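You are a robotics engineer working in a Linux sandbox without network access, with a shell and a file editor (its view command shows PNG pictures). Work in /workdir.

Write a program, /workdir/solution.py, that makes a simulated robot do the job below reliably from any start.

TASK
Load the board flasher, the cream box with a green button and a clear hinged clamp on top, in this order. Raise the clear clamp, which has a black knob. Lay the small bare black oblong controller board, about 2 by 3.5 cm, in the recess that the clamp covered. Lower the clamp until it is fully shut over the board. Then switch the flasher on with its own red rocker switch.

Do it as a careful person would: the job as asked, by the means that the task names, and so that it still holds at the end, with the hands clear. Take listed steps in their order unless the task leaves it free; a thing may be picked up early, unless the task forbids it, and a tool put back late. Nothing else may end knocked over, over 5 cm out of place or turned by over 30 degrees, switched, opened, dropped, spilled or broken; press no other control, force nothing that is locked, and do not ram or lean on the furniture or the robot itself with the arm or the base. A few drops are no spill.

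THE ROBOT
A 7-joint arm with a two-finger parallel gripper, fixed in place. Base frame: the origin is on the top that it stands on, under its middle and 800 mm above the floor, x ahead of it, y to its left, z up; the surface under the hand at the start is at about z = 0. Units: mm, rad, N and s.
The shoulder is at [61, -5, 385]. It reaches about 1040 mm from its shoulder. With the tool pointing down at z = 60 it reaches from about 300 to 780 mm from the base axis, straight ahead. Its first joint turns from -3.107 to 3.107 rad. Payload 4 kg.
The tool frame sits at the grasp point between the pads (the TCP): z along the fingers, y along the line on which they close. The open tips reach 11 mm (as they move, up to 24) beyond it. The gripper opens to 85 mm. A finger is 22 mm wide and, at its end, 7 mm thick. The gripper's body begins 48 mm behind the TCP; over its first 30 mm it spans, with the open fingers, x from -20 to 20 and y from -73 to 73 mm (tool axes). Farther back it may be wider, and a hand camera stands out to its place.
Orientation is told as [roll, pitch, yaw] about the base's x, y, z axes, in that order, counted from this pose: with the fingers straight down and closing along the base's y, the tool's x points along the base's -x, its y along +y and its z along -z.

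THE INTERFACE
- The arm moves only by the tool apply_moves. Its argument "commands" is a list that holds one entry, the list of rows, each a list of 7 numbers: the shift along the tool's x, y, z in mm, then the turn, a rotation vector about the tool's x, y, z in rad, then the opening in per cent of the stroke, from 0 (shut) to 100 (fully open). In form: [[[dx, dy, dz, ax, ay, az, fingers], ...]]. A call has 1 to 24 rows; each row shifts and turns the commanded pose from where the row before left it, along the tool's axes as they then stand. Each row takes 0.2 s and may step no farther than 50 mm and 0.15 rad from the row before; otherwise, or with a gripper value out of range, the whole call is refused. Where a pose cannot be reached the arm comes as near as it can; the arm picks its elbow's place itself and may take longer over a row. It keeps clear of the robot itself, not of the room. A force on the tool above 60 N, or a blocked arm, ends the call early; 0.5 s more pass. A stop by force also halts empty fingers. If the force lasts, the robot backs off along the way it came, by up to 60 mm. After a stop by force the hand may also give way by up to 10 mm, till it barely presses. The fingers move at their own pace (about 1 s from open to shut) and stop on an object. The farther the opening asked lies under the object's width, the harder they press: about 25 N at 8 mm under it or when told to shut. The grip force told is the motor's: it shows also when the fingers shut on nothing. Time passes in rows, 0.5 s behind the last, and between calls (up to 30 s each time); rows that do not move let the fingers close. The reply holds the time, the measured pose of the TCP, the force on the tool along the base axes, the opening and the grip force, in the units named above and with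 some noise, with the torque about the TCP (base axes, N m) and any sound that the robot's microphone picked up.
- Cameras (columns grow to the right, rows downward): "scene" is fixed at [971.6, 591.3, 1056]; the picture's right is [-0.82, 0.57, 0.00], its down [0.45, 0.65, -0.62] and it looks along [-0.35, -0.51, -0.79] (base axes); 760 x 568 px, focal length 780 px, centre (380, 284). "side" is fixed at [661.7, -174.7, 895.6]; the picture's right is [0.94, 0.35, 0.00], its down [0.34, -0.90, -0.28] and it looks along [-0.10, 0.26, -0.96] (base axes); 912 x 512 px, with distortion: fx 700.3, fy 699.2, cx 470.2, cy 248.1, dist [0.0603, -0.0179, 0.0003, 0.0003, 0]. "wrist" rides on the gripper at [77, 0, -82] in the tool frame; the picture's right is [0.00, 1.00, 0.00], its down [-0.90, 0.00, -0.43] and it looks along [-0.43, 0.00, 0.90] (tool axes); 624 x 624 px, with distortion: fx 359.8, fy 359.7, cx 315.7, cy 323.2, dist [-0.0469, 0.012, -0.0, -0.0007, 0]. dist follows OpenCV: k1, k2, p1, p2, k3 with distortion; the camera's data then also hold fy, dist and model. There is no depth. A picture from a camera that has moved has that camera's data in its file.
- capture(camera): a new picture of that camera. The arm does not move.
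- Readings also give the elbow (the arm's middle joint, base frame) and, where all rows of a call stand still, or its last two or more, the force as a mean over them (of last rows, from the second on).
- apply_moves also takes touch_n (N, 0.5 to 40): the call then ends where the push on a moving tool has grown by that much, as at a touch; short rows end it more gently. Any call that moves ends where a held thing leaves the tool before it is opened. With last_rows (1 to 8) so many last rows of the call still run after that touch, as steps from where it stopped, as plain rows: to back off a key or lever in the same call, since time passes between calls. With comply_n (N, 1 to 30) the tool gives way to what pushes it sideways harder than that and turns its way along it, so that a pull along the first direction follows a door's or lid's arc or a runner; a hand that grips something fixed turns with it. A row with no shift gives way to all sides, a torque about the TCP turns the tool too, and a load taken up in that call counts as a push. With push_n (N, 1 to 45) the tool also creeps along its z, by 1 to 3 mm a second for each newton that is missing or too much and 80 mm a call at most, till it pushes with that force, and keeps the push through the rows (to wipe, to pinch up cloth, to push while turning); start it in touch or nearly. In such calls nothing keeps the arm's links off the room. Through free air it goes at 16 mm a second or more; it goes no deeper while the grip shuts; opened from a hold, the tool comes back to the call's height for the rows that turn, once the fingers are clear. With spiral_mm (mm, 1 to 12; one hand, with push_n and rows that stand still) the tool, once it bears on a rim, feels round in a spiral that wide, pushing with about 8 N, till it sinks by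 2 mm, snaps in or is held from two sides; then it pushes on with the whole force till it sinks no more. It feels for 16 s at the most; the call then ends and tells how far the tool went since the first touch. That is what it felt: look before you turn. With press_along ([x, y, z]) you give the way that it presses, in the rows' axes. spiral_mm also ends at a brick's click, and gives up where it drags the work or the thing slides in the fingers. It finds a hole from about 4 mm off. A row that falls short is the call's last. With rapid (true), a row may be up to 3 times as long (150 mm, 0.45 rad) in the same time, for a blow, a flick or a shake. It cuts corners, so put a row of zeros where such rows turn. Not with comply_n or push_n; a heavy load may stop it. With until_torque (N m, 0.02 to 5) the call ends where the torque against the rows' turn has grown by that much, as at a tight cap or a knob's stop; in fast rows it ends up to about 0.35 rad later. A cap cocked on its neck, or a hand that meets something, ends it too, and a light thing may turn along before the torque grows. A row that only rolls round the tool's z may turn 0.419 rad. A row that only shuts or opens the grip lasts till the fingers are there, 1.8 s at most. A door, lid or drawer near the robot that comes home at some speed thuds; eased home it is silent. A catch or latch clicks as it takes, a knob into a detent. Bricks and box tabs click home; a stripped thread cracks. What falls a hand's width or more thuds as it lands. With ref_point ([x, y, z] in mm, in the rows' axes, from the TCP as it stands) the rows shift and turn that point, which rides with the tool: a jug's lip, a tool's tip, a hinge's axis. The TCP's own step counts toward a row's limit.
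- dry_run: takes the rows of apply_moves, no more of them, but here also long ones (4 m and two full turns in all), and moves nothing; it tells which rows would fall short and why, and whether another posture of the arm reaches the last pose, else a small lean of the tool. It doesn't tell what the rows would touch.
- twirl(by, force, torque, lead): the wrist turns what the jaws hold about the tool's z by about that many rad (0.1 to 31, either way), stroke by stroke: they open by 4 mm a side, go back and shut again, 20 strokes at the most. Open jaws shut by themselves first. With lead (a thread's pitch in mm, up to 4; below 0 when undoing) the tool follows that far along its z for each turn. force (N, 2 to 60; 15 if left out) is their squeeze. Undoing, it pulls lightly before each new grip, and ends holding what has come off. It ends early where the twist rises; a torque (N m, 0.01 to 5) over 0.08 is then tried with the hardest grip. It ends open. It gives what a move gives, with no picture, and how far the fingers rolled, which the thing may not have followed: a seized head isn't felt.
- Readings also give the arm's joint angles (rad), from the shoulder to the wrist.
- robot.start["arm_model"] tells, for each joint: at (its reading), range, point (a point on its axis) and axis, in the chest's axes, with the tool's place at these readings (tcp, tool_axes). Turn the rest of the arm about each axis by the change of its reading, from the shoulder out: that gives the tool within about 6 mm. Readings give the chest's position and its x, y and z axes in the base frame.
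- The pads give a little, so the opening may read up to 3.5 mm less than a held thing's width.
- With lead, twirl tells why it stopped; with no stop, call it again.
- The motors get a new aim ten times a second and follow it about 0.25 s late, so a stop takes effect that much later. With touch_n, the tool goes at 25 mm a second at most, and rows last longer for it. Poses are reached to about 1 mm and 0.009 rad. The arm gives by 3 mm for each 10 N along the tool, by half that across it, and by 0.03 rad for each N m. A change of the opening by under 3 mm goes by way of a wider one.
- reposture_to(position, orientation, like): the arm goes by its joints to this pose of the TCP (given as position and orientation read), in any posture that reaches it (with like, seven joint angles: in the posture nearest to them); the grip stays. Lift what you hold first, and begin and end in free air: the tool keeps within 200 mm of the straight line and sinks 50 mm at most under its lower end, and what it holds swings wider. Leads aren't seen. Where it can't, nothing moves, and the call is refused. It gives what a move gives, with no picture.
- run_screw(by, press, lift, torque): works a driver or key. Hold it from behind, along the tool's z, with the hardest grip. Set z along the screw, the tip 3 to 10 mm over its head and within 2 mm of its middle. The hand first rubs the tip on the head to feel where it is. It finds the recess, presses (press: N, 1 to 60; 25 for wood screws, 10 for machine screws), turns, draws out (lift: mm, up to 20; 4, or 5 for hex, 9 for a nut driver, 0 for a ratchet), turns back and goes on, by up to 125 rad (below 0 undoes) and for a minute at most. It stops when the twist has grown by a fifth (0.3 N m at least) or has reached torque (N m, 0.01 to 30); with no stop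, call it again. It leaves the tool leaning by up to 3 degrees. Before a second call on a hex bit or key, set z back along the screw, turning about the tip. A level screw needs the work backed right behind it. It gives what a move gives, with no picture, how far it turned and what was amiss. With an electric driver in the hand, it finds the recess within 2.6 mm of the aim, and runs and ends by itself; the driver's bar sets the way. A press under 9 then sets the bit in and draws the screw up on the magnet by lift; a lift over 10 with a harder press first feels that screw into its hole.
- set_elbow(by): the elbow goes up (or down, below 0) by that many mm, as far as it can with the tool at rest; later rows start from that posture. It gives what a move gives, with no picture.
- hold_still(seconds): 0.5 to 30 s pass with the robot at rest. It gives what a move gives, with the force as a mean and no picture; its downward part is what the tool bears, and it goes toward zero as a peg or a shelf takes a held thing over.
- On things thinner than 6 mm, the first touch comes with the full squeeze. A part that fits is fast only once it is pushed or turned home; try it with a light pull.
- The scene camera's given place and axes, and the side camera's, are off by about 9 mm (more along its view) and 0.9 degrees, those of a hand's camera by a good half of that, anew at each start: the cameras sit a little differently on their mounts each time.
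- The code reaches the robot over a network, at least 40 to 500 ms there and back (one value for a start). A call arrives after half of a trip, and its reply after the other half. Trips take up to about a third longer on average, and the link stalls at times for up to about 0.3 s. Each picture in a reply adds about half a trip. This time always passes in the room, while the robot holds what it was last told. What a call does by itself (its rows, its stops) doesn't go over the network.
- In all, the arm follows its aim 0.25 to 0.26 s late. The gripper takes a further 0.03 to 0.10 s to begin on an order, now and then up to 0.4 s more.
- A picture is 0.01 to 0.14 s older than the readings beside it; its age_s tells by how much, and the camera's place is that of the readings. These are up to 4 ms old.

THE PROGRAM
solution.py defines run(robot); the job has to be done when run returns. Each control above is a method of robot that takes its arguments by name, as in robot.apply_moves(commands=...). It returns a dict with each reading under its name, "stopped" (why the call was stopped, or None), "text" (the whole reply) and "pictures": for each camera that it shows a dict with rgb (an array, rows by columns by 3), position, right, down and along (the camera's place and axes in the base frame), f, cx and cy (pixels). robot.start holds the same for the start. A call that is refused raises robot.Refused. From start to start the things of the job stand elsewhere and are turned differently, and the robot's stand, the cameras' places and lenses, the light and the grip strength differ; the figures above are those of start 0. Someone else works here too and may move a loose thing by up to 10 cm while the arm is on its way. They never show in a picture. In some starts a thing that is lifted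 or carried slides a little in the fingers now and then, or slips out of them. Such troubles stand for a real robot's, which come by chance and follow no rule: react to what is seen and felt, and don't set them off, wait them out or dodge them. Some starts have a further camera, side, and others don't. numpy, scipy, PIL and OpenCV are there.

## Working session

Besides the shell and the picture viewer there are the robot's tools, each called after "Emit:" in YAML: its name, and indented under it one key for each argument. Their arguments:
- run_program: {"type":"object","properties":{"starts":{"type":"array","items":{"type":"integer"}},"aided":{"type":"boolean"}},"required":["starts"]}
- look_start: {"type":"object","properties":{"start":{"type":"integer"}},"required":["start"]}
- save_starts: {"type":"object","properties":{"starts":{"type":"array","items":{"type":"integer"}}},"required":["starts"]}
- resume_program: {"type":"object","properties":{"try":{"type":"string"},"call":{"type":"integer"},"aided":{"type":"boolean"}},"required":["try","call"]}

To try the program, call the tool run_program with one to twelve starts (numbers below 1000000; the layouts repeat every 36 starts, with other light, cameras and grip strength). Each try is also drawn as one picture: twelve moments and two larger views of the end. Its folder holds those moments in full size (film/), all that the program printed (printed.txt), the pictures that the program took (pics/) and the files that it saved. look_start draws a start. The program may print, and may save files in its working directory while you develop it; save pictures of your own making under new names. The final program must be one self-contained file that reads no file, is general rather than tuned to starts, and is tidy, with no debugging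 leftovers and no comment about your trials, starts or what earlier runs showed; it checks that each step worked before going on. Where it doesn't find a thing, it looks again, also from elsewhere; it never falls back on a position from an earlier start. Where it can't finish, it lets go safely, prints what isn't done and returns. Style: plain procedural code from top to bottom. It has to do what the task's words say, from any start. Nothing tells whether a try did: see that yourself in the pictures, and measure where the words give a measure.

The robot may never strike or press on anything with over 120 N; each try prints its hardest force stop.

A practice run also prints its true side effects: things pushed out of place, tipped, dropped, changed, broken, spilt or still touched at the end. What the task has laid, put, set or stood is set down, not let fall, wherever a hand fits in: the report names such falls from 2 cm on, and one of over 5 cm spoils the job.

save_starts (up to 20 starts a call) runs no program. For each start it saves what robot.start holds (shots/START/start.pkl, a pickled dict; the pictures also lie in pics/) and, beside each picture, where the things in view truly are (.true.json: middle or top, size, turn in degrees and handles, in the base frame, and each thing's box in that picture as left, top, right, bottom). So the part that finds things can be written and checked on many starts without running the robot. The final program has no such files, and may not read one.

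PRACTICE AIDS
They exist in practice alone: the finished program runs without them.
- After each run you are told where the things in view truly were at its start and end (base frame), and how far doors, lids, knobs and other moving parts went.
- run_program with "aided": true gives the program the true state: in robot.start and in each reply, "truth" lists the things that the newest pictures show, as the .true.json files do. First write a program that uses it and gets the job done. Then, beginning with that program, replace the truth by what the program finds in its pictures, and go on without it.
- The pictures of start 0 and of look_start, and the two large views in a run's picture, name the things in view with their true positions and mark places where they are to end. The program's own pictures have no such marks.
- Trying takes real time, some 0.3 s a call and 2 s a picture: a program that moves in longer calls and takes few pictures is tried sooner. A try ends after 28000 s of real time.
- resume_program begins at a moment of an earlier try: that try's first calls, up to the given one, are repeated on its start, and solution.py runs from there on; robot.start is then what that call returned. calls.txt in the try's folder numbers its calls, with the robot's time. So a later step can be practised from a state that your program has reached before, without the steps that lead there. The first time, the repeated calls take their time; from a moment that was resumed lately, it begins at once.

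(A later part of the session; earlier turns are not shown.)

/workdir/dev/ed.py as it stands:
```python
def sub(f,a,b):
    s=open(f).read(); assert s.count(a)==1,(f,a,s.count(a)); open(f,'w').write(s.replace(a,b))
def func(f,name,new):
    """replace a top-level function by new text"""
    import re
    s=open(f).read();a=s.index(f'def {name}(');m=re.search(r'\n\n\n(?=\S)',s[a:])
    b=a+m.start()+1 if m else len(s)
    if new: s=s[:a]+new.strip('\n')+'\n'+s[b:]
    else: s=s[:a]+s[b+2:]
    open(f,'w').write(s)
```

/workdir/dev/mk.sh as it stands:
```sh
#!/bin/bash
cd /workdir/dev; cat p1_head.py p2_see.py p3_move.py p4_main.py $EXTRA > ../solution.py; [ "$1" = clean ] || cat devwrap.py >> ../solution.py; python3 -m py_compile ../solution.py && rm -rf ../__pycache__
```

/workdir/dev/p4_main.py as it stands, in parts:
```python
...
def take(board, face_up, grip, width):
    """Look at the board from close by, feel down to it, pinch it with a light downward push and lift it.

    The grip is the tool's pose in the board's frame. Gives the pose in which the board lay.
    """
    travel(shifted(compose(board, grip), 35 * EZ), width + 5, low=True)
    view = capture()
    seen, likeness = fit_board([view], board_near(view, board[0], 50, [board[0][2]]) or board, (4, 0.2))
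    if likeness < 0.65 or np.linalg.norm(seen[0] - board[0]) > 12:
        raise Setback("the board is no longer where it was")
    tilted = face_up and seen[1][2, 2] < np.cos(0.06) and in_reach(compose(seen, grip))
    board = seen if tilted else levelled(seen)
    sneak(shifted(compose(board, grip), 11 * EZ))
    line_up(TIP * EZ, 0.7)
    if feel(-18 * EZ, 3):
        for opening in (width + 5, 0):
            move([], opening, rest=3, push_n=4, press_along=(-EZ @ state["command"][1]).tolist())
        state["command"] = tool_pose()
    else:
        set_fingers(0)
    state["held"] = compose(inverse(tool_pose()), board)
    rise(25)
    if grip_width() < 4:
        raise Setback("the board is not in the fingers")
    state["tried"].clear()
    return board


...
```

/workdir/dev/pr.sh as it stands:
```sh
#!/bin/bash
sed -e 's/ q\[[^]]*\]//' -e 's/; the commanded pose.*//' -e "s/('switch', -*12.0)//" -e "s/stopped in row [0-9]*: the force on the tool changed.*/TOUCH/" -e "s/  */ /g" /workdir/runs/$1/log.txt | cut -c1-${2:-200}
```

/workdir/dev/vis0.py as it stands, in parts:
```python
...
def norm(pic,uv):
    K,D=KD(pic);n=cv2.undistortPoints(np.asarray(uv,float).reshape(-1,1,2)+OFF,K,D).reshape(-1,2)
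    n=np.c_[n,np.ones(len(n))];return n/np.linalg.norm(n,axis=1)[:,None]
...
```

```bash
cd /workdir/dev && cat p2_see.py
```

```text
# ---------------------------------------------------------------- seeing the flasher

def spot_flasher(view):
    """Rough pose of the cream top around a green button as (score, pose); the score is 0 if none shows."""
    red, green, blue = np.moveaxis(cv2.GaussianBlur(view["rgb"], (0, 0), 0.8).astype(float), 2, 0)
    greenish = (green > 1.22 * red + 5) & (green > 1.08 * blue + 5)
    count, _, stats, middles = cv2.connectedComponentsWithStats(greenish.astype(np.uint8))
    points = grid(np.arange(-56, 97, 8), np.arange(-86, 77, 8), TOP_Z).reshape(-1, 3)
    outside = np.max(np.abs(points[:, :2] - CASE_MIDDLE[:2]) - [60, 65], axis=1)
    under_clamp = (np.abs(points[:, 0]) < 26) & (np.abs(points[:, 1] - 5) < 50)
    on_top = (outside < -2) & ~under_clamp & (np.linalg.norm(points - BUTTON, axis=1) > 15)
    ring = np.array([17 * turn(a * EZ) @ EX for a in np.arange(0, 6.28, 0.4)]) - [0, 0, 5]
    best = 0.0, None
    for blob in range(1, count):
        button = on_level(view, middles[blob], BUTTON[2])[0]
        area = stats[blob, cv2.CC_STAT_AREA] * pixel_size(view, button) ** 2
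        cream = np.median(sample(view["white"], project(view, button + ring)))
        if not 90 < area < 1100 or cream < 1.25 * np.median(view["white"]):
            continue
        for yaw in np.radians(np.arange(0, 360, 3)):
            pose = button - turn(yaw * EZ) @ BUTTON, turn(yaw * EZ)
            pixels = project(view, to_base(pose, points))
            seen = in_picture(view, pixels)
            if np.mean(seen[on_top]) < 0.4 or not np.any(seen & (outside > 2)):
                continue
            bright = np.clip((sample(view["white"], pixels) / cream - 0.6) / 0.25, 0, 1)
            score = bright[seen & on_top].mean() - bright[seen & (outside > 2)].mean()
            if score > best[0]:
                best = score, pose
    return best


def walls(x0, x1, y0, y1, top, foot, inset, darker, facing=1):
    """Points along the four walls of an upright block (or, with facing -1, of a hollow).

    A row holds x, y, the way the wall faces (x, y), the heights of its top and its foot, and
    +1 or -1 as the picture gets darker or brighter that way. A foot of nan gives no contrast.
    """
    rows = []
    for x in np.arange(x0 + inset, x1 - inset + 0.1, (x1 - x0 - 2 * inset) / 11):
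        rows += [(x, y0, 0, -facing), (x, y1, 0, facing)]
    for y in np.arange(y0 + inset, y1 - inset + 0.1, (y1 - y0 - 2 * inset) / 11):
        rows += [(x0, y, -facing, 0), (x1, y, facing, 0)]
    return np.array([row + (top, foot, darker) for row in rows])


def case_walls():
    case = walls(-39.1, 79.05, -68.85, 59.15, TOP_Z - 0.7, np.nan, 8, 1)
    case[case[:, 3] == -1, 5] = TOP_Z - 1.5
    return np.vstack([case, walls(45.4, 64.9, -28.7, -11.1, BUTTON[2] - 0.5, TOP_Z, 3, -1)])


def nest_walls():
    frame = walls(-17.45, 17.45, -24.95, 25.0, RIM_Z, TOP_Z, 2, -1)
    frame[(frame[:, 3] == 1) & (np.abs(frame[:, 0]) < 9.5), 1] += 0.5
    return np.vstack([frame, walls(-9.5, 9.5, -17.1, 17.7, RIM_Z, TOP_Z, 2, -1, facing=-1)])


def find_edges(view, pose, model, reach):
    """Look across each wall's outline for the step in whiteness; gives model points, pixels and directions."""
    facing = np.c_[model[:, 2:4], np.zeros(len(model))]
    points = model[:, [0, 1, 4]]
    shows = np.sum((to_local(pose, camera_pose(view)[0]) - points) * facing, axis=1) > 0
    points[shows, 2] = model[shows, 5]
    usable = np.isfinite(points[:, 2])
    points, facing, darker = points[usable], facing[usable], model[usable, 6]
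    pixels = project(view, to_base(pose, points))
    along = project(view, to_base(pose, points + np.cross(EZ, facing))) - pixels
    along /= np.linalg.norm(along, axis=1, keepdims=True)
    across = along[:, ::-1] * [1, -1]
    across *= np.sign(np.sum(across * (project(view, to_base(pose, points + facing)) - pixels), axis=1))[:, None]
    span = reach / pixel_size(view, pose[0] + TOP_Z * EZ) + 1.5
    steps = np.arange(-span, span, 0.1)
    line = pixels[:, None] + across[:, None] * steps[:, None]
    profile = np.mean([sample(view["white"], line + along[:, None] * k) for k in (-1.5, -0.5, 0.5, 1.5)], axis=0)
    slope = -darker[:, None] * gaussian_filter(profile, (0, 6), order=(0, 1), mode="nearest") * 10
    peak = slope.argmax(axis=1)
    shown = in_picture(view, pixels) & ~behind_fingers(view, to_base(pose, points))
    good = shown & (slope.max(axis=1) > 8) & (peak > 5) & (peak < len(steps) - 6)
    return points[good], (pixels + across * steps[peak, None])[good], across[good], max(24, shown.sum())


def fit_flasher(views, pose, model, reaches):
    """Refine the flasher's pose on its edges. Gives the pose and the share of the edges that agree."""
    height_weight = 0.3 if len(views) > 2 else 100.0

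    def posed(x):
        return x[:3], turn(x[3] * EZ)

    def misses(x):
        gaps = [np.sum((project(view, to_base(posed(x), points)) - pixels) * across, axis=1)
                for view, (points, pixels, across, _) in zip(views, edges)]
        return np.concatenate(gaps + [(x[:3] - pose[0]) * [0.02, 0.02, height_weight]])

    x = np.r_[pose[0], heading(pose[1][:, 0])]
    for reach in reaches:
        edges = [find_edges(view, posed(x), model, reach) for view in views]
        x = least_squares(misses, x, loss="cauchy", f_scale=0.4 * reach, x_scale=[1, 1, 1, 0.02]).x
    return posed(x), np.sum(np.abs(misses(x)[:-3]) < 1.2) / sum(edge[3] for edge in edges)


def clamp_angle(views, flasher):
    """The clamp's angle: where on its arc the knob shows as a dark disc in all views."""
    angles = np.radians(np.arange(-3, 109, 0.5))
    knobs = to_base(flasher, [knob_point(angle) for angle in angles])
    circle = np.array([[np.cos(a), np.sin(a), 0] for a in np.arange(0, 6.28, 0.26)])
    scores = np.zeros(len(angles))
    for view in views:
        shade = np.log(view["grey"] + 15)
        rim = circle @ camera_pose(view)[1].T
        inner, outer = (np.mean([sample(shade, project(view, knobs[:, None] + r * rim)) for r in radii], axis=(0, 2))
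                        for radii in ((2, 4, 5, 6), (7.5, 8.5, 9.5)))
        scores += (outer - inner) / len(views)
    return angles[scores.argmax()], scores.max()


def display_is_lit(view, flasher):
    """The display on the front shows green letters once the flasher is on."""
    points = DISPLAY + grid(np.arange(-26, 26, 0.4), np.arange(-9, 9, 0.4), 0)[..., [0, 2, 1]]
    pixels = project(view, to_base(flasher, points))
    red, green, blue = (sample(layer.astype(float), pixels) for layer in np.moveaxis(view["rgb"], 2, 0))
    return np.mean((green > 1.15 * red + 12) & (green > 1.05 * blue + 5)) > 0.05


# ---------------------------------------------------------------- seeing the board

@functools.cache
def board_layers(blur):
    """Maps of the white print and of the gold pads on the board's face, at ten cells a mm."""
    x, y = np.meshgrid(np.arange(-14, 14.01, 0.1), np.arange(-22, 22.01, 0.1))
    white = np.zeros(x.shape)
    for half_width, y0, y1, shade in ((3.0, 1.3, 6.3, 1.0), (2.9, -6.5, 0.8, 0.8),
                                      (5.0, -9.3, -6.7, 0.85), (4.25, -11.9, -9.3, 0.8)):
        white[(np.abs(x) < half_width) & (y > y0) & (y <= y1)] = shade
    white[np.hypot(x, y - 3.8) < 1.1] = 0
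    gold = np.zeros(x.shape)
    pads = [(side * 3, row) for side in (-1, 1) for row in range(12)] + [(column, 0) for column in range(-2, 3)]
    for column, row in pads:
        distance = np.hypot(x - 2.54 * column, y + 14.9 - 2.54 * row)
        gold[distance < 0.95] = np.where(distance[distance < 0.95] < 0.45, 0.3, 1)
    return gaussian_filter(white, 10 * blur), gaussian_filter(gold, 10 * blur)


def board_print(points, blur):
    """How much white print and how much gold pad the board's face shows at these points."""
    return [sample(layer, 10 * (points[..., :2] + [14, 22])) for layer in board_layers(round(blur, 1))]


def off_socket(points):
    """The USB socket is left out: it stands above the face and its shine changes."""
    return (np.abs(points[..., 0]) > 6.0) | (points[..., 1] < 7.0)


def spot_boards(view, z, middle, radius, count):
    """The most board-like places on a level near a point, best first, as (score, pose)."""
    size = pixel_size(view, np.r_[middle[:2], z])
    step = np.clip(size, 0.8, 1.2)
    offsets = np.arange(-radius, radius, step)
    places = grid(middle[0] + offsets, middle[1] + offsets, z)
    pixels = project(view, places).astype(np.float32)
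    shade = np.sqrt(view["rgb"].max(axis=2).astype(np.float32))
    shade = cv2.GaussianBlur(shade, (0, 0), 0.5 * step / size)
    flat = cv2.remap(shade, pixels[..., 0], pixels[..., 1], cv2.INTER_LINEAR, borderMode=cv2.BORDER_REPLICATE)
    half = int(21.6 / step)
    patch = grid(np.arange(-half, half + 1) * step, np.arange(-half, half + 1) * step, 0)
    yaws = np.radians(np.arange(0, 360, 7.5))
    local = np.array([patch @ turn(yaw * EZ) for yaw in yaws])
    white, gold = board_print(local, 0.8)
    outside = np.max(np.abs(local[..., :2]) - [BOARD_WIDTH / 2, BOARD_LENGTH / 2], axis=-1)
    looks = (np.sqrt(white + 0.35 * gold + 0.6 * np.clip(outside / 1.6 + 0.5, 0, 1) + 0.05)).astype(np.float32)
    masks = ((outside < 2) & off_socket(local)).astype(np.float32)
    scores = np.array([cv2.matchTemplate(flat, look, cv2.TM_CCOEFF_NORMED, mask=mask)
                       for look, mask in zip(looks, masks)])
    scores[~np.isfinite(scores) | (scores > 1)] = 0
    best = scores.max(axis=0) * in_picture(view, pixels)[half:-half, half:-half]
    found = []
    for _ in range(count):
        row, column = np.unravel_index(best.argmax(), best.shape)
        yaw = yaws[scores[:, row, column].argmax()]
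        found.append((best[row, column], (places[row + half, column + half], turn(yaw * EZ))))
        cv2.circle(best, (int(column), int(row)), half, 0, -1)
    return found


def fit_board(views, pose, slack):
    """Refine the board's pose on its print and pads. Gives the pose and how alike they look (0 to 1).

    The slack tells how far (mm) its height and how far (rad) its tilt may be off the given pose.
    """
    def posed(x):
        return compose(pose, (x[:3], turn(x[3:])))

    def prepared(blur):
        spacing = max(0.4, blur)
        face = grid(np.arange(-8.4, 8.5, spacing), np.arange(-16, 14.5, spacing), 0).reshape(-1, 3)
        layers = []
        for view in views:
            points = face[off_socket(face) & ~behind_fingers(view, to_base(pose, face))]
            size = pixel_size(view, pose[0])
            white, gold = board_print(points, np.hypot(blur, 0.75 * size))
            lights = np.exp(-((points[:, 1:2] - [-16, -8, 0, 8]) / 8) ** 2)
            basis = np.linalg.qr(np.c_[white[:, None] * lights, gold[:, None] * lights[:, ::3], lights])[0]
            layers.append((view, points, gaussian_filter(view["grey"], blur / size), basis))
        return layers

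    def unexplained(x, layers):
        parts = []
        for view, points, image, basis in layers:
            seen = sample(image, project(view, to_base(posed(x), points)))
            seen = (seen - seen.mean() + 1e-3) / (seen.std() + 1e-3)
            parts.append(seen - basis @ (basis.T @ seen))
        return np.concatenate(parts)

    def misses(x, layers):
        return np.r_[unexplained(x, layers), x[2] / slack[0], x[3:5] / slack[1]]

    coarse, fine = prepared(0.7), prepared(0.0)
    guesses = [np.array([x, y, 0, 0, 0, yaw]) for x in np.arange(-2, 2.1) for y in np.arange(-4, 4.1)
               for yaw in (-0.06, 0, 0.06)]
    best = min(guesses, key=lambda x: np.sum(unexplained(x, coarse) ** 2))
    for layers in (coarse, fine):
        best += least_squares(lambda x: misses(best + x, layers), np.zeros(6), max_nfev=20,
                              x_scale=[1, 1, 1, 0.05, 0.05, 0.05]).x
    return posed(best), 1 - np.mean(unexplained(best, fine) ** 2)


def shows_socket(view, board):
    """Face up, the board shows its grey socket; face down it is black there."""
    def shade(xs, ys, z):
        return np.median(sample(view["grey"], project(view, to_base(board, grid(xs, ys, z)))))

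    socket = shade(np.arange(-3, 3.1, 0.5), np.arange(11, 16.1, 0.5), 3)
    black = shade([-5.5, -5, -4.5, 4.5, 5, 5.5], np.arange(-5, 1, 0.5), 0)
    white = shade(np.arange(-3, 3.1, 0.5), np.arange(-11, -7, 0.5), 0)
    return socket - black > 0.12 * (white - black)


def roughness(view, spot, board):
    """How much strong edges show round that spot; the board's own do not count."""
    if "edges" not in view:
        shade = np.log(view["rgb"].astype(float) + 20)
        slopes = [gaussian_filter(shade, (2, 2, 0), order=order) for order in ((1, 0, 0), (0, 1, 0))]
        view["edges"] = np.sum(np.square(slopes), axis=(0, 3))
    square = grid(np.arange(-36, 37, 2), np.arange(-36, 37, 2), 0).reshape(-1, 3)
    points = spot + square[np.linalg.norm(square, axis=1) < 37]
    points = points[np.any(np.abs(to_local(board, points)[:, :2]) > [15, 23], axis=1)]
    pixels = project(view, points)
    unseen = behind_fingers(view, points) | ~in_picture(view, pixels)
    return np.mean(np.where(unseen, 0.1, sample(view["edges"], pixels)) ** 2)
```

```bash
cd /workdir/dev && mkdir -p v5 && cp p*.py v5/ && cat devwrap.py && cat sm.sh pr2.sh rl.sh && ls ../runs/024 && ls ../runs/024/*
```

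```text
import pickle as _pk, time as _tm
np.set_printoptions(precision=2,suppress=True,linewidth=160)
def show(po): return 'None' if po is None else f"{np.round(po[0],2)} rpy {np.round(Rotation.from_matrix(po[1]).as_euler('xyz',degrees=True),1)}"
_out=open('log.txt','w')
def _p(*a): print(*a,file=_out,flush=True)
_snap={}
class _Spy:
    def __init__(s,r): s.r=r;s.start=r.start;s.Refused=r.Refused;s.n=0;s.log=[]
    def __getattr__(s,k):
        def f(**a):
            r=getattr(s.r,k)(**a);s.n+=1
            s.log.append((s.n,k,a,{x:y for x,y in r.items() if x!='pictures'}));_snap[s.n]={x:y for x,y in state.items() if x not in('robot','reply')}
            if 'position' in r:
                extra=[l for l in r['text'].split('\n') if l.split(':')[0] not in ('t','position','orientation','contact_force','grip_width','gripper_force','joint angles','elbow','chest position','chest axes','ft_torque','mean force','mean torque',"joints allow a turn about the tool's z of") and l!=r['stopped']]
                _p(f"   #{s.n} t{r['t']} {r['position']} {r['orientation']} F{r.get('mean force',r['contact_force'])} w{r['grip_width']} q{np.round(r['joint angles'],2)}",r['stopped'] or '',*extra)
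            elif 'truth' in r:
                _p(f'   #{s.n} {k}',*[(t['name'].split()[-1],*[t[x] for x in ('now','top','yaw','tilt') if x in t],*([t['centre'],t['foot_top_z']] if t['name']=='controller board' else [])) for t in r['truth'] if t['name'] in('flasher clamp','controller board','flasher switch','flasher nest')])
            else: _p(f'   #{s.n} {k}',r['text'][:300].replace('\n',' | '))
            return r
        return f
def _fmt(x):
    if isinstance(x,tuple) and len(x)==2 and getattr(x[1],'shape',0)==(3,3): return show(x)
    if isinstance(x,(tuple,list)): return '('+' '.join(map(_fmt,x))+')'
    if isinstance(x,(float,np.floating)): return f'{x:.3f}'
    return str(x)
def _wrap(name,enter=False):
    f=globals().get(name)
    if f is None: return
    def g(*a,**k):
        if enter: _p('>>',name)
        try: r=f(*a,**k)
        except Setback as e:
            _p('!!',name,e);raise
        if not enter and r is not None: _p(' =',name,_fmt(r))
        if name=='line_up' and a[1]<0.5: _p(' = lined up',show(compose(inverse(state['command']),tool_pose())))
        return r
    globals()[name]=g
for _n in 'spot_flasher fit_flasher clamp_angle spot_boards fit_board calibrate_mount seat_pitch board_in_hand board_on_flasher is_seated line_up display_is_lit shows_socket'.split(): _wrap(_n)
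for _n in 'find_flasher find_board swing_clamp pick_board lay_board switch_on let_go raise_clamp lower_clamp shift_board nudge_board turn_over seat_board'.split(): _wrap(_n,True)
_run=run
def run(robot):
    spy=_Spy(robot)
    try:_run(spy)
    finally:
        _p('mount',state.get('mount'),'cpu',_tm.process_time());_pk.dump((spy.log,state.get('mount')),open('log.pkl','wb'));_pk.dump(_snap,open('snap.pkl','wb'))
#!/bin/bash
# summary of runs: sm.sh 013
for d in /workdir/runs/$1_*; do echo "== $(basename $d)"; grep -h "^!! \(raise\|seat\|lower\|switch\)\|board_on_flasher\|is_seated\|display_is\|left the tool;.*measured one$" $d/log.txt | grep -v "^!! \(lay\|pick\)" | sed 's/ q\[[^]]*\]//; s/; the commanded.*//; s/  */ /g' | cut -c1-150; grep -h "capture.*'board'" $d/log.txt | tail -1 | sed 's/  */ /g'; done
#!/bin/bash
# terse log: pr2.sh run from to width
./pr.sh $1 400 | sed -n "/${2:-.}/,/${3:-zzzz}/p" | sed "s/('clamp', [0-9.-]*) //; s/('nest.*//; s/('switch.*//" | grep -v "spot_boards\|= line_up\|spot_flasher" | cut -c1-${4:-130}
#!/bin/bash
# recovery log: rl.sh run from to
./pr2.sh $1 "#$2 " "#$3 " 150 | awk '/>> (raise_clamp|let_go)/{skip=1} />> find_board/{skip=0} !skip' | grep -v "fit_flasher\|clamp_angle\|seat_pitch\|w8[45]\.\|>> find\|shows_socket True\|>> seat\|!! \(shift\|pick\)" | sed 's/ t[0-9.]* / /'ls: cannot access '../runs/024': No such file or directory
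```

```bash
cd /workdir && ls runs | tail -12; ./dev/pr.sh 2>/dev/null | head -0; cat dev/pr.sh; grep -n "0\.825" runs/024_*20*/log.txt | cut -c1-160 | head -5
```

```text
020_start3
020_start8
021_start21
022_start21
023_start21
023_start3
023_start8
024_start20
024_start21
024_start3
024_start5
024_start8
#!/bin/bash
sed -e 's/ q\[[^]]*\]//' -e 's/; the commanded pose.*//' -e "s/('switch', -*12.0)//" -e "s/stopped in row [0-9]*: the force on the tool changed.*/TOUCH/" -e "s/  */ /g" /workdir/runs/$1/log.txt | cut -c1-${2:-200}
100:   #55 t122.8 [703.2, -79.2, 27.4] [0.825, -0.11, -2.742] F[-0.17, -0.27, 0.22] w13.9 q[ 0.66  1.51  0.95  1.22 -0.22  0.68  0.16] 
101:   #56 t124.0 [703.0, -80.4, 28.6] [0.825, -0.108, -2.742] F[-0.3, -0.09, 0.25] w13.9 q[ 0.66  1.51  0.95  1.22 -0.22  0.67  0.16] 
102:   #57 t125.4 [701.7, -79.5, 26.8] [0.825, -0.108, -2.742] F[-0.7, 1.1, 1.4] w13.7 q[ 0.66  1.51  0.95  1.23 -0.22  0.67  0.16] stopped in row 4: the force 
103:   #58 t126.6 [701.5, -79.5, 26.0] [0.825, -0.106, -2.742] F[-0.42, 1.21, 2.8] w13.7 q[ 0.66  1.51  0.95  1.23 -0.22  0.67  0.16] 
104:   #59 t128.0 [701.0, -80.8, 20.7] [0.825, -0.106, -2.742] F[-0.25, -0.1, 0.5] w0.0 q[ 0.66  1.52  0.95  1.22 -0.22  0.66  0.15] 
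```

```bash
cd /workdir && ./dev/pr.sh 024_start20 190 | sed -n 78,125p; ls runs/024_start20/pics | head -40
```

```text
 #46 t99.0 [805.0, -88.7, 98.8] [-0.007, 0.197, 2.262] F[0.5, 0.3, -0.1] w12.8 
GRIP dropped at [-66.92 -1.92 100.35]
>> let_go
 #47 t100.4 [805.0, -88.7, 98.7] [-0.007, 0.197, 2.262] F[-0.25, 0.18, -0.04] w17.4 
 #48 t102.0 [803.9, -90.1, 174.1] [-0.007, 0.197, 2.262] F[0.2, -0.8, 0.0] w17.4 
>> seat_board
>> find_board
 #49 t105.6 [815.8, -90.2, 190.0] [0.002, 0.195, 3.028] F[-0.27, -0.27, 0.1] w84.9 
 #50 t106.8 [816.7, -89.8, 192.0] [0.002, 0.194, 3.028] F[-0.12, 0.19, -0.1] w84.9 
 #51 capture ('clamp', 102.7) ('board', 97.0, 0, [722.0, -98.0, 2.0], [0.0, 5.0]) ('nest', [834.0, -68.0, 45.0], 42.0) 
 = spot_boards ((0.839 [724.45 -98.4 7. ] rpy [ 0. 0. 97.5]))
 = spot_boards ((0.736 [734.6 -97.5 27. ] rpy [ 0. 0. 97.5]))
 = spot_boards ((0.544 [743.4 -97.5 46.9] rpy [ 0. 0. 97.5]))
 = fit_board ([720.4 -98.16 -1.13] rpy [ 0.4 1.9 97.1] 0.839)
 = shows_socket True
 = seat_pitch 0.230
>> pick_board
 #52 t118.1 [712.4, -100.9, 62.9] [0.0, 0.232, -3.019] F[0.47, 0.11, -0.37] w13.9 
 #53 t119.3 [711.4, -99.8, 61.8] [0.0, 0.232, -3.019] F[0.36, -0.15, -0.14] w13.9 
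 #54 capture ('clamp', 102.7) ('board', 129.0, 0, [709.0, -40.0, 2.0], [0.0, 5.0]) ('nest', [834.0, -68.0, 45.0], 42.0) 
 = spot_boards ((0.495 [ 695.8 -123.3 1.6] rpy [ 0. 0. -75.]))
 = fit_board ([712.54 -97.82 -0.69] rpy [ 22.3 47.1 119.4] 0.941)
 #55 t122.8 [703.2, -79.2, 27.4] [0.825, -0.11, -2.742] F[-0.17, -0.27, 0.22] w13.9 
 #56 t124.0 [703.0, -80.4, 28.6] [0.825, -0.108, -2.742] F[-0.3, -0.09, 0.25] w13.9 
 #57 t125.4 [701.7, -79.5, 26.8] [0.825, -0.108, -2.742] F[-0.7, 1.1, 1.4] w13.7 TOUCH
 #58 t126.6 [701.5, -79.5, 26.0] [0.825, -0.106, -2.742] F[-0.42, 1.21, 2.8] w13.7 
 #59 t128.0 [701.0, -80.8, 20.7] [0.825, -0.106, -2.742] F[-0.25, -0.1, 0.5] w0.0 
 #60 t129.2 [700.6, -80.5, 43.8] [0.824, -0.106, -2.742] F[0.2, 0.0, -0.2] w0.0 
!! pick_board the board is not in the fingers
!! seat_board the board is not in the fingers
>> let_go
 #61 t130.6 [700.5, -80.6, 43.5] [0.824, -0.108, -2.742] F[0.11, -0.24, -0.1] w5.8 
 #62 t132.8 [701.7, -80.1, 176.0] [0.824, -0.106, -2.742] F[0.1, -0.2, 0.7] w5.8 
>> seat_board
>> raise_clamp
>> find_flasher
 #63 t137.6 [830.6, -26.6, 204.6] [0.18, 0.063, -2.014] F[0.2, -0.15, 0.33] w85.0 
 #64 capture ('clamp', 102.7) ('board', 129.0, 0, [709.0, -40.0, 2.0], [0.0, 5.0]) ('nest', [834.0, -68.0, 45.0], 42.0) 
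 #65 t141.4 [811.1, -62.0, 237.2] [0.002, 0.438, 3.063] F[0.05, 0.01, -0.1] w85.0 
 #66 capture ('clamp', 102.7) ('board', 129.0, 0, [709.0, -40.0, 2.0], [0.0, 5.0]) ('nest', [834.0, -68.0, 45.0], 42.0) 
 #67 t145.2 [824.7, -100.3, 206.3] [-0.174, 0.072, 1.859] F[-0.12, 0.19, -0.05] w85.0 
 #68 capture ('clamp', 102.7) ('board', 129.0, 0, [709.0, -40.0, 2.0], [0.0, 5.0]) ('nest', [834.0, -68.0, 45.0], 42.0) 
 = fit_flasher ([833.55 -68. -0.04] rpy [ 0. 0. 42.8] 0.992)
 = clamp_angle (1.780 0.972)
 = seat_pitch 0.230
 = seat_pitch 0.230
>> find_board
 #69 t149.3 [709.9, -81.0, 192.4] [-0.002, 0.199, 3.023] F[-0.06, 0.0, -0.07] w85.0 
000_scene.json
000_scene.png
000_side.json
000_side.png
000_wrist.json
000_wrist.png
001_scene.json
001_scene.png
002_side.json
002_side.png
006_wrist.json
006_wrist.png
009_wrist.json
009_wrist.png
012_wrist.json
012_wrist.png
016_wrist.json
016_wrist.png
019_wrist.json
019_wrist.png
023_wrist.json
023_wrist.png
033_wrist.json
033_wrist.png
035_wrist.json
035_wrist.png
039_wrist.json
039_wrist.png
040_scene.json
040_scene.png
041_side.json
041_side.png
045_wrist.json
045_wrist.png
049_wrist.json
049_wrist.png
056_wrist.json
056_wrist.png
065_wrist.json
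065_wrist.png
```

```bash
cd /workdir && ls runs/024_start20/pics | sed -n 30,60p; cat runs/024_start20/calls.txt | sed -n 52,58p | cut -c1-120
```

```text
040_scene.png
041_side.json
041_side.png
045_wrist.json
045_wrist.png
049_wrist.json
049_wrist.png
056_wrist.json
056_wrist.png
065_wrist.json
065_wrist.png
069_wrist.json
069_wrist.png
081_wrist.json
081_wrist.png
084_wrist.json
084_wrist.png
086_wrist.json
086_wrist.png
089_wrist.json
089_wrist.png
092_wrist.json
092_wrist.png
095_wrist.json
095_wrist.png
113_wrist.json
113_wrist.png
115_wrist.json
115_wrist.png
117_wrist.json
117_wrist.png
52 118.1 s apply_moves
53 119.3 s apply_moves
54 119.4 s capture
55 122.8 s apply_moves
56 124.0 s apply_moves
57 125.4 s apply_moves
58 126.6 s apply_moves
```

View /workdir/runs/024_start20/pics/049_wrist.png

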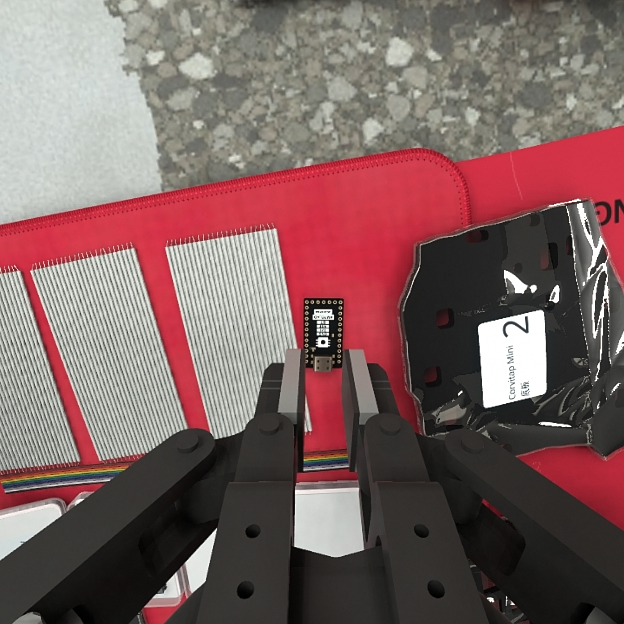

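```bash
cd /workdir/dev && python3 - <<'E'
exec(open('ed.py').read())
sub('p4_main.py',"if likeness < 0.65 or np.linalg.norm(seen[0] - board[0]) > 12:","if likeness < 0.65 or np.linalg.norm(seen[0] - board[0]) > 12 or seen[1][2, 2] < np.cos(0.6):")
E
./mk.sh && grep -n "np.cos(0.6)" ../solution.py; grep -c "GRIP" ../solution.py
```

```text
948:    if likeness < 0.65 or np.linalg.norm(seen[0] - board[0]) > 12 or seen[1][2, 2] < np.cos(0.6):
0
```

Emit:
run_program:
  starts: [104,76,88,74,78,81,87,82,92,103,107,72]

```text
start 104: the program ran to its end; ended at 95 s after 120 calls; force stops 3, the hardest at 81 N; side effects: none; picture: runs/025_start104/film.png
truly, at the start (base frame, mm): flasher clamp middle [634.0, -278.0, 57.0], turned to -0.0 degrees (shut 0.0, open 105.0); controller board middle [580.0, 54.0, 9.0], turned -85.0 degrees; flasher nest top [635.0, -279.0, 46.0], turned 56.0 degrees; flasher switch middle [682.0, -340.0, 25.0], turned to -12.0 degrees (shut -12.0, open 12.0); print button middle [362.0, -419.0, 80.0], slid to -0.0 (shut 0.0, open 3.0); number keycap middle [249.0, -373.0, 22.0], turned -135.0 degrees; sponge middle [120.0, -403.0, 16.0]; number keycap middle [269.0, -354.0, 22.0], turned -135.0 degrees; number keycap middle [289.0, -334.0, 22.0], turned -135.0 degrees; keycap sampler middle [269.0, -354.0, 9.0], turned -135.0 degrees; packing card middle [219.0, -502.0, 0.0], turned -135.0 degrees; sorting tray middle [191.0, -304.0, 11.0], turned -132.0 degrees; rubber stamp middle [311.0, -537.0, 39.0], turned -135.0 degrees; label printer lid middle [438.0, -452.0, 82.0], turned to -0.0 degrees (shut 0.0, open 105.0); label printer middle [408.0, -422.0, 39.0], turned -135.0 degrees; label printer switch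 middle [393.0, -353.0, 31.0], turned to -12.0 degrees (shut -12.0, open 12.0)
truly, at the end (base frame, mm): flasher clamp middle [634.0, -278.0, 57.0], turned to -0.0 degrees (shut 0.0, open 105.0); controller board middle [580.0, 54.0, 9.0], turned -85.0 degrees; flasher nest top [635.0, -279.0, 46.0], turned 56.0 degrees; flasher switch middle [682.0, -340.0, 25.0], turned to -12.0 degrees (shut -12.0, open 12.0); print button middle [362.0, -419.0, 80.0], slid to -0.0 (shut 0.0, open 3.0); label printer lid middle [438.0, -452.0, 82.0], turned to -0.0 degrees (shut 0.0, open 105.0); rubber stamp middle [311.0, -537.0, 39.0], turned -135.0 degrees; label printer middle [408.0, -422.0, 39.0], turned -135.0 degrees; label printer plug middle [571.0, -613.0, 88.0], turned -135.0 degrees; label printer switch middle [393.0, -353.0, 31.0], turned to -12.0 degrees (shut -12.0, open 12.0); bench lamp switch middle [485.0, -711.0, 90.0], turned to 12.0 degrees (shut -12.0, open 12.0); ink pad middle [417.0, -622.0, 8.0], turned -135.0 degrees; shipping box lid middle [343.0, -795.0, 145.0], turned to 106.0 degrees (shut 0.0, open 106.0); number keycap middle [249.0, -373.0, 22.0], turned -135.0 degrees; number keycap middle [269.0, -354.0, 22.0], turned -135.0 degrees; packing card middle [219.0, -502.0, 0.0], turned -135.0 degrees
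truly, parts that move: flasher clamp turns from 0 (shut) to 105 (open) degrees: -0 at the start, -0 to -0 on the way, -0 at the end; flasher switch turns from -12 (shut) to 12 (open) degrees: -12 at the start, -12 to -12 on the way, -12 at the end; print button slides from 0 (shut) to 3 (open) mm: -0 at the start, -0 to -0 on the way, -0 at the end; label printer lid turns from 0 (shut) to 105 (open) degrees: -0 at the start, -0 to -0 on the way, -0 at the end; label printer switch turns from -12 (shut) to 12 (open) degrees: -12 at the start, -12 to -12 on the way, -12 at the end; shipping box lid turns from 0 (shut) to 106 (open) degrees: 106 at the start, 106 to 106 on the way, 106 at the end; bench lamp switch turns from -12 (shut) to 12 (open) degrees: 12 at the start, 12 to 12 on the way, 12 at the end
 the measured one
Setback: stopped in row 7: the arm was blocked (hand on something outside); the commanded pose is now the measured one
Setback: stopped in row 5: the arm was blocked (hand on something outside); the commanded pose is now the measured one
Setback: stopped in row 5: the arm was blocked (hand on something outside); the commanded pose is now the measured one
Setback: stopped in row 5: the arm was blocked (hand on something outside); the commanded pose is now the measured one
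Setback: stopped in row 4: the arm was blocked; the commanded pose is now the measured one
Setback: stopped in row 5: the arm was blocked (hand on something outside); the commanded pose is now the measured one
Setback: stopped in row 4: the arm was blocked (hand on something outside); the commanded pose is now the measured one
Setback: stopped in row 5: the arm was blocked (hand on something outside); the commanded pose is now the measured one
Setback: stopped in row 4: the arm was blocked; the commanded pose is now the measured one
Setback: stopped in row 4: the arm was blocked; the commanded pose is now the measured one
Setback: stopped in row 4: the arm was blocked (hand on something outside); the commanded pose is now the measured one
Setback: stopped in row 4: the arm was blocked (hand on something outside); the commanded pose is now the measured one
Setback: stopped in row 4: the arm was blocked; the commanded pose is now the measured one
Setback: stopped in row 4: the arm was blocked; the commanded pose is now the measured one
Setback: stopped in row 4: the arm was blocked; the commanded pose is now the measured one
Setback: stopped in row 4: the arm was blocked; the commanded pose is now the measured one
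Setback: stopped in row 5: the arm was blocked (hand on something outside); the commanded pose is now the measured one
Setback: stopped in row 5: the force on the tool passed its limit at 60 N (the readings are from after the stop); the commanded pose is now the measured one
Setback: stopped in row 3: the arm was blocked; the commanded pose is now the measured one
Setback: stopped in row 3: the arm was blocked; the commanded pose is now the measured one
Setback: stopped in row 4: the arm was blocked (hand on something outside); the commanded pose is now the measured one
Setback: stopped in row 4: the arm was blocked; the commanded pose is now the measured one
Not done: raising the clamp, laying the board in the recess, shutting the clamp, switching the flasher on

start 76: the program ran to its end; ended at 185 s after 94 calls; force stops 0; side effects: none; picture: runs/025_start76/film.png
truly, at the start (base frame, mm): flasher clamp middle [686.0, 180.0, 57.0], turned to -0.0 degrees (shut 0.0, open 105.0); controller board middle [361.0, 106.0, 7.0], turned -45.0 degrees; flasher nest top [686.0, 180.0, 45.0], turned 53.0 degrees; flasher switch middle [729.0, 116.0, 25.0], turned to -12.0 degrees (shut -12.0, open 12.0); block battery middle [520.0, -109.0, 31.0], turned -45.0 degrees; keycap puller middle [545.0, -43.0, 8.0], turned -37.0 degrees; test key a middle [420.0, -100.0, 44.0], slid to -0.0 (shut 0.0, open 4.0); test key s middle [440.0, -120.0, 44.0], slid to -0.0 (shut 0.0, open 4.0); test key d middle [460.0, -140.0, 44.0], slid to -0.0 (shut 0.0, open 4.0); test key f middle [479.0, -160.0, 44.0], slid to -0.0 (shut 0.0, open 4.0); trackball middle [679.0, -56.0, 21.0], turned -45.0 degrees; key tester middle [469.0, -111.0, 20.0], turned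 -45.0 degrees; ball rest ring middle [679.0, -56.0, 4.0], turned -45.0 degrees; cross screwdriver middle [396.0, -42.0, 15.0], turned 43.0 degrees; key tester switch middle [397.0, -115.0, 21.0], turned to -12.0 degrees (shut -12.0, open 12.0); case screw middle [654.0, -125.0, 7.0], turned 25.0 degrees
truly, at the end (base frame, mm): flasher clamp middle [685.0, 181.0, 57.0], turned to -0.0 degrees (shut 0.0, open 105.0); controller board middle [685.0, 180.0, 48.0], turned 52.0 degrees; flasher nest top [685.0, 180.0, 45.0], turned 52.0 degrees; flasher switch middle [728.0, 116.0, 25.0], turned to 12.0 degrees (shut -12.0, open 12.0); flash button middle [735.0, 211.0, 47.0], slid to -0.0 (shut 0.0, open 3.0); board flasher middle [702.0, 193.0, 31.0], turned 52.0 degrees; label printer lid middle [876.0, 14.0, 82.0], turned to -0.0 degrees (shut 0.0, open 105.0); label printer middle [846.0, -16.0, 39.0], turned -45.0 degrees; print button middle [843.0, -62.0, 80.0], slid to -0.0 (shut 0.0, open 3.0); trackball middle [679.0, -56.0, 21.0], turned -45.0 degrees; ball rest ring middle [679.0, -56.0, 4.0], turned -45.0 degrees; board flasher cord middle [766.0, 300.0, 13.0]; board flasher plug middle [896.0, 288.0, 88.0], turned -45.0 degrees; label printer cord middle [978.0, 108.0, 13.0]; number keycap middle [758.0, -135.0, 22.0], turned -45.0 degrees; number keycap middle [778.0, -155.0, 22.0], turned -45.0 degrees
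truly, parts that move: flasher clamp turns from 0 (shut) to 105 (open) degrees: -0 at the start, -0 to 105 on the way, -0 at the end; flasher switch turns from -12 (shut) to 12 (open) degrees: -12 at the start, -12 to 12 on the way, 12 at the end; test key a slides from 0 (shut) to 4 (open) mm: -0 at the start, -0 to -0 on the way, -0 at the end; test key s slides from 0 (shut) to 4 (open) mm: -0 at the start, -0 to -0 on the way, -0 at the end; test key d slides from 0 (shut) to 4 (open) mm: -0 at the start, -0 to -0 on the way, -0 at the end; test key f slides from 0 (shut) to 4 (open) mm: -0 at the start, -0 to -0 on the way, -0 at the end; key tester switch turns from -12 (shut) to 12 (open) degrees: -12 at the start, -12 to -12 on the way, -12 at the end; flash button slides from 0 (shut) to 3 (open) mm: -0 at the start, -0 to -0 on the way, -0 at the end
The board is clamped in the flasher and the flasher is on.

start 88: the program ran to its end; ended at 1298 s after 529 calls; force stops 0; side effects: none; picture: runs/025_start88/film.png
truly, at the start (base frame, mm): flasher clamp middle [413.0, 608.0, 58.0], turned to -0.0 degrees (shut 0.0, open 105.0); controller board middle [157.0, 370.0, 9.0], turned -159.0 degrees; flasher nest top [413.0, 609.0, 46.0], turned -172.0 degrees; flasher switch middle [428.0, 685.0, 26.0], turned to -12.0 degrees (shut -12.0, open 12.0); block battery middle [445.0, 291.0, 31.0], turned 0.0 degrees; test key d middle [424.0, 226.0, 44.0], slid to -0.0 (shut 0.0, open 4.0); test key s middle [396.0, 226.0, 44.0], slid to -0.0 (shut 0.0, open 4.0); test key f middle [452.0, 226.0, 44.0], slid to -0.0 (shut 0.0, open 4.0); test key a middle [368.0, 226.0, 44.0], slid to -0.0 (shut 0.0, open 4.0); keycap puller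 middle [416.0, 354.0, 8.0], turned 8.0 degrees; key tester middle [410.0, 253.0, 20.0], turned 0.0 degrees; trackball middle [520.0, 440.0, 21.0], turned 0.0 degrees; key tester switch middle [362.0, 200.0, 21.0], turned to -12.0 degrees (shut -12.0, open 12.0); case screw middle [551.0, 374.0, 7.0], turned 70.0 degrees; screw tray middle [560.0, 350.0, 11.0], turned 0.0 degrees; cross screwdriver middle [310.0, 250.0, 15.0], turned 88.0 degrees
truly, at the end (base frame, mm): flasher clamp middle [412.0, 613.0, 58.0], turned to -0.0 degrees (shut 0.0, open 105.0); controller board middle [412.0, 614.0, 49.0], turned -169.0 degrees; flasher nest top [412.0, 614.0, 46.0], turned -170.0 degrees; flasher switch middle [424.0, 690.0, 26.0], turned to 12.0 degrees (shut -12.0, open 12.0); board flasher cord middle [414.0, 676.0, 12.0]; board flasher plug middle [430.0, 837.0, 88.0], turned 0.0 degrees; flash button middle [355.0, 624.0, 48.0], slid to -0.0 (shut 0.0, open 3.0); board flasher middle [392.0, 615.0, 31.0], turned -170.0 degrees; label printer lid middle [610.0, 629.0, 82.0], turned to -0.0 degrees (shut 0.0, open 105.0); label printer cord middle [615.0, 768.0, 13.0]; label printer middle [610.0, 587.0, 39.0], turned 0.0 degrees; label printer plug middle [630.0, 837.0, 88.0], turned 0.0 degrees; label printer switch middle [572.0, 527.0, 31.0], turned to -12.0 degrees (shut -12.0, open 12.0); print button middle [640.0, 552.0, 80.0], slid to -0.0 (shut 0.0, open 3.0); bag of audio jacks middle [184.0, 582.0, 8.0], turned 0.0 degrees; trackball middle [520.0, 440.0, 21.0], turned 0.0 degrees
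truly, parts that move: flasher clamp turns from 0 (shut) to 105 (open) degrees: -0 at the start, -0 to 103.7 on the way, -0 at the end; flasher switch turns from -12 (shut) to 12 (open) degrees: -12 at the start, -12 to 12 on the way, 12 at the end; test key d slides from 0 (shut) to 4 (open) mm: -0 at the start, -0 to -0 on the way, -0 at the end; test key s slides from 0 (shut) to 4 (open) mm: -0 at the start, -0 to -0 on the way, -0 at the end; test key f slides from 0 (shut) to 4 (open) mm: -0 at the start, -0 to -0 on the way, -0 at the end; test key a slides from 0 (shut) to 4 (open) mm: -0 at the start, -0 to -0 on the way, -0 at the end; key tester switch turns from -12 (shut) to 12 (open) degrees: -12 at the start, -12 to -12 on the way, -12 at the end; flash button slides from 0 (shut) to 3 (open) mm: -0 at the start, -0 to -0 on the way, -0 at the end
Setback: stopped in row 13: the held thing left the tool; the commanded pose is now the measured one
Setback: stopped in row 16: the held thing left the tool; the commanded pose is now the measured one
Setback: the board had to be put right first
Setback: the board is no longer where it was
Setback: stopped in row 9: the held thing left the tool; the commanded pose is now the measured one
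Setback: stopped in row 6: the held thing left the tool; the commanded pose is now the measured one
Setback: the board is not in the fingers
Setback: stopped in row 12: the held thing left the tool; the commanded pose is now the measured one
Setback: stopped in row 3: the held thing left the tool; the commanded pose is now the measured one
Setback: stopped in row 3: the held thing left the tool; the commanded pose is now the measured one
Setback: stopped in row 3: the held thing left the tool; the commanded pose is now the measured one
Setback: stopped in row 3: the held thing left the tool; the commanded pose is now the measured one
Setback: stopped in row 3: the held thing left the tool; the commanded pose is now the measured one
Setback: stopped in row 12: the held thing left the tool; the commanded pose is now the measured one
Setback: stopped in row 3: the held thing left the tool; the commanded pose is now the measured one
Setback: the board is not in the fingers
Setback: stopped in row 24: the held thing left the tool; the commanded pose is now the measured one
The board is clamped in the flasher and the flasher is on.

start 74: the program ran to its end; ended at 214 s after 89 calls; force stops 0; side effects: none; picture: runs/025_start74/film.png
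truly, at the start (base frame, mm): flasher clamp middle [804.0, -40.0, 57.0], turned to -0.0 degrees (shut 0.0, open 105.0); controller board middle [538.0, -15.0, 9.0], turned 124.0 degrees; flasher nest top [803.0, -40.0, 45.0], turned -75.0 degrees; flasher switch middle [726.0, -35.0, 25.0], turned to -12.0 degrees (shut -12.0, open 12.0); sensor chip middle [533.0, 105.0, 12.0], turned -50.0 degrees; controller box lid middle [512.0, 65.0, 8.0], turned to 180.3 degrees (shut 0.0, open 182.0); round sensor board middle [560.0, 88.0, 11.0], turned -51.0 degrees; sensor lens middle [550.0, 118.0, 12.0], turned -51.0 degrees; sensor box middle [552.0, 96.0, 9.0], turned -51.0 degrees; sensor box lid middle [593.0, 130.0, 18.0], turned to 160.1 degrees (shut 0.0, open 182.0); controller box middle [469.0, 30.0, 10.0], turned -51.0 degrees; rainbow ribbon cable middle [551.0, 37.0, 5.0], turned -45.0 degrees; bag of rubber pads middle [461.0, 129.0, 7.0], turned -45.0 degrees; cable middle [528.0, 19.0, 5.0], turned to 0.0 degrees (shut -55.0, open 55.0); cable middle [573.0, 56.0, 5.0], turned to -0.0 degrees (shut -55.0, open 55.0); trackball cup middle [410.0, 77.0, 16.0], turned -45.0 degrees
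truly, at the end (base frame, mm): flasher clamp middle [805.0, -39.0, 57.0], turned to -0.0 degrees (shut 0.0, open 105.0); controller board middle [803.0, -39.0, 48.0], turned -75.0 degrees; flasher nest top [804.0, -39.0, 45.0], turned -75.0 degrees; flasher switch middle [727.0, -33.0, 25.0], turned to 11.9 degrees (shut -12.0, open 12.0); flash button middle [798.0, -97.0, 47.0], slid to -0.0 (shut 0.0, open 3.0); cable middle [676.0, 21.0, 6.0], turned to 0.0 degrees (shut -55.0, open 55.0); cable middle [637.0, -17.0, 6.0], turned to 0.0 degrees (shut -55.0, open 55.0); board flasher middle [804.0, -60.0, 31.0], turned -75.0 degrees; white ribbon cable middle [659.0, 40.0, 6.0], turned -45.0 degrees; white ribbon cable middle [618.0, 0.0, 6.0], turned -45.0 degrees; cable middle [591.0, -60.0, 6.0], turned to 0.0 degrees (shut -55.0, open 55.0); cable middle [642.0, 57.0, 6.0], turned to -0.0 degrees (shut -55.0, open 55.0); cable middle [601.0, 17.0, 6.0], turned to -0.0 degrees (shut -55.0, open 55.0); white ribbon cable middle [574.0, -42.0, 6.0], turned -45.0 degrees; bag of audio jacks middle [717.0, 104.0, 8.0], turned -45.0 degrees; cable middle [625.0, 76.0, 6.0], turned to -0.0 degrees (shut -55.0, open 55.0)
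truly, parts that move: flasher clamp turns from 0 (shut) to 105 (open) degrees: -0 at the start, -0 to 100.7 on the way, -0 at the end; flasher switch turns from -12 (shut) to 12 (open) degrees: -12 at the start, -12 to 12 on the way, 11.9 at the end; controller box lid turns from 0 (shut) to 182 (open) degrees: 180.3 at the start, 180.3 to 180.4 on the way, 180.4 at the end; sensor box lid turns from 0 (shut) to 182 (open) degrees: 160.1 at the start, 160.1 to 160.1 on the way, 160.1 at the end; cable turns from -55 (shut) to 55 (open) degrees: 0 at the start, 0 to 0 on the way, 0 at the end; cable turns from -55 (shut) to 55 (open) degrees: -0 at the start, -0 to -0 on the way, -0 at the end; flash button slides from 0 (shut) to 3 (open) mm: -0 at the start, -0 to -0 on the way, -0 at the end; cable turns from -55 (shut) to 55 (open) degrees: 0 at the start, 0 to 0 on the way, 0 at the end
The board is clamped in the flasher and the flasher is on.

start 78: the program ran to its end; ended at 189 s after 94 calls; force stops 0; side effects: none; picture: runs/025_start78/film.png
truly, at the start (base frame, mm): flasher clamp middle [845.0, -45.0, 57.0], turned to -0.0 degrees (shut 0.0, open 105.0); controller board middle [581.0, -35.0, 7.0], turned 129.0 degrees; flasher nest top [844.0, -44.0, 45.0], turned -128.0 degrees; flasher switch middle [802.0, 20.0, 25.0], turned to -12.0 degrees (shut -12.0, open 12.0); sensor chip middle [498.0, 140.0, 12.0], turned -50.0 degrees; sensor lens middle [514.0, 153.0, 12.0], turned -51.0 degrees; sensor box lid middle [558.0, 165.0, 18.0], turned to 160.1 degrees (shut 0.0, open 182.0); round sensor board middle [524.0, 123.0, 11.0], turned -51.0 degrees; sensor box middle [516.0, 132.0, 9.0], turned -51.0 degrees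; controller box lid middle [477.0, 100.0, 8.0], turned to 180.3 degrees (shut 0.0, open 182.0); wrapped holder board middle [487.0, 211.0, 7.0], turned -45.0 degrees; bag of rubber pads middle [426.0, 164.0, 7.0], turned -45.0 degrees; desk mat middle [477.0, 195.0, 3.0], turned -45.0 degrees; trackball cup middle [374.0, 112.0, 16.0], turned -45.0 degrees; flattened mat sleeve middle [413.0, 154.0, 0.0], turned -45.0 degrees; controller box middle [434.0, 65.0, 10.0], turned -51.0 degrees
truly, at the end (base frame, mm): flasher clamp middle [845.0, -42.0, 57.0], turned to -0.0 degrees (shut 0.0, open 105.0); controller board middle [844.0, -42.0, 48.0], turned -126.0 degrees; flasher nest top [844.0, -42.0, 45.0], turned -127.0 degrees; flasher switch middle [800.0, 22.0, 25.0], turned to 12.0 degrees (shut -12.0, open 12.0); flash button middle [795.0, -74.0, 47.0], slid to -0.0 (shut 0.0, open 3.0); board flasher middle [828.0, -55.0, 31.0], turned -127.0 degrees; bag of audio jacks middle [682.0, 139.0, 8.0], turned -45.0 degrees; cable middle [641.0, 57.0, 6.0], turned to 0.0 degrees (shut -55.0, open 55.0); white ribbon cable middle [624.0, 75.0, 6.0], turned -45.0 degrees; board flasher cord middle [954.0, 5.0, 17.0]; cable middle [601.0, 18.0, 6.0], turned to 0.0 degrees (shut -55.0, open 55.0); cable middle [607.0, 93.0, 6.0], turned to -0.0 degrees (shut -55.0, open 55.0); white ribbon cable middle [583.0, 36.0, 6.0], turned -45.0 degrees; cable middle [590.0, 111.0, 6.0], turned to -0.0 degrees (shut -55.0, open 55.0); bag of diodes middle [635.0, 189.0, 9.0], turned -45.0 degrees; cable middle [565.0, 53.0, 6.0], turned to -0.0 degrees (shut -55.0, open 55.0)
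truly, parts that move: flasher clamp turns from 0 (shut) to 105 (open) degrees: -0 at the start, -0 to 95.3 on the way, -0 at the end; flasher switch turns from -12 (shut) to 12 (open) degrees: -12 at the start, -12 to 12 on the way, 12 at the end; sensor box lid turns from 0 (shut) to 182 (open) degrees: 160.1 at the start, 160.1 to 160.1 on the way, 160.1 at the end; controller box lid turns from 0 (shut) to 182 (open) degrees: 180.3 at the start, 180.3 to 180.3 on the way, 180.3 at the end; flash button slides from 0 (shut) to 3 (open) mm: -0 at the start, -0 to -0 on the way, -0 at the end; cable turns from -55 (shut) to 55 (open) degrees: 0 at the start, 0 to 0 on the way, 0 at the end; cable turns from -55 (shut) to 55 (open) degrees: 0 at the start, 0 to 0 on the way, 0 at the end; cable turns from -55 (shut) to 55 (open) degrees: -0 at the start, -0 to -0 on the way, -0 at the end
The board is clamped in the flasher and the flasher is on.

start 81: the program ran to its end; ended at 250 s after 123 calls; force stops 0; side effects: none; picture: runs/025_start81/film.png
truly, at the start (base frame, mm): flasher clamp middle [801.0, 25.0, 57.0], turned to -0.0 degrees (shut 0.0, open 105.0); controller board middle [515.0, 33.0, 9.0], turned 143.0 degrees; flasher nest top [800.0, 25.0, 45.0], turned -57.0 degrees; flasher switch middle [725.0, 6.0, 25.0], turned to -12.0 degrees (shut -12.0, open 12.0); sensor box lid middle [558.0, 165.0, 18.0], turned to 160.1 degrees (shut 0.0, open 182.0); wrapped holder board middle [487.0, 211.0, 7.0], turned -45.0 degrees; sensor lens middle [514.0, 153.0, 12.0], turned -51.0 degrees; sensor chip middle [498.0, 140.0, 12.0], turned -50.0 degrees; desk mat middle [477.0, 194.0, 3.0], turned -45.0 degrees; bag of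 screws middle [545.0, 276.0, 9.0], turned -45.0 degrees; sensor box middle [516.0, 131.0, 9.0], turned -51.0 degrees; round sensor board middle [524.0, 123.0, 11.0], turned -51.0 degrees; bag of rubber pads middle [426.0, 164.0, 7.0], turned -45.0 degrees; bag of thumb boards middle [591.0, 234.0, 7.0], turned -45.0 degrees; controller box lid middle [477.0, 100.0, 8.0], turned to 180.3 degrees (shut 0.0, open 182.0); bag of bearing balls middle [501.0, 326.0, 7.0], turned -45.0 degrees
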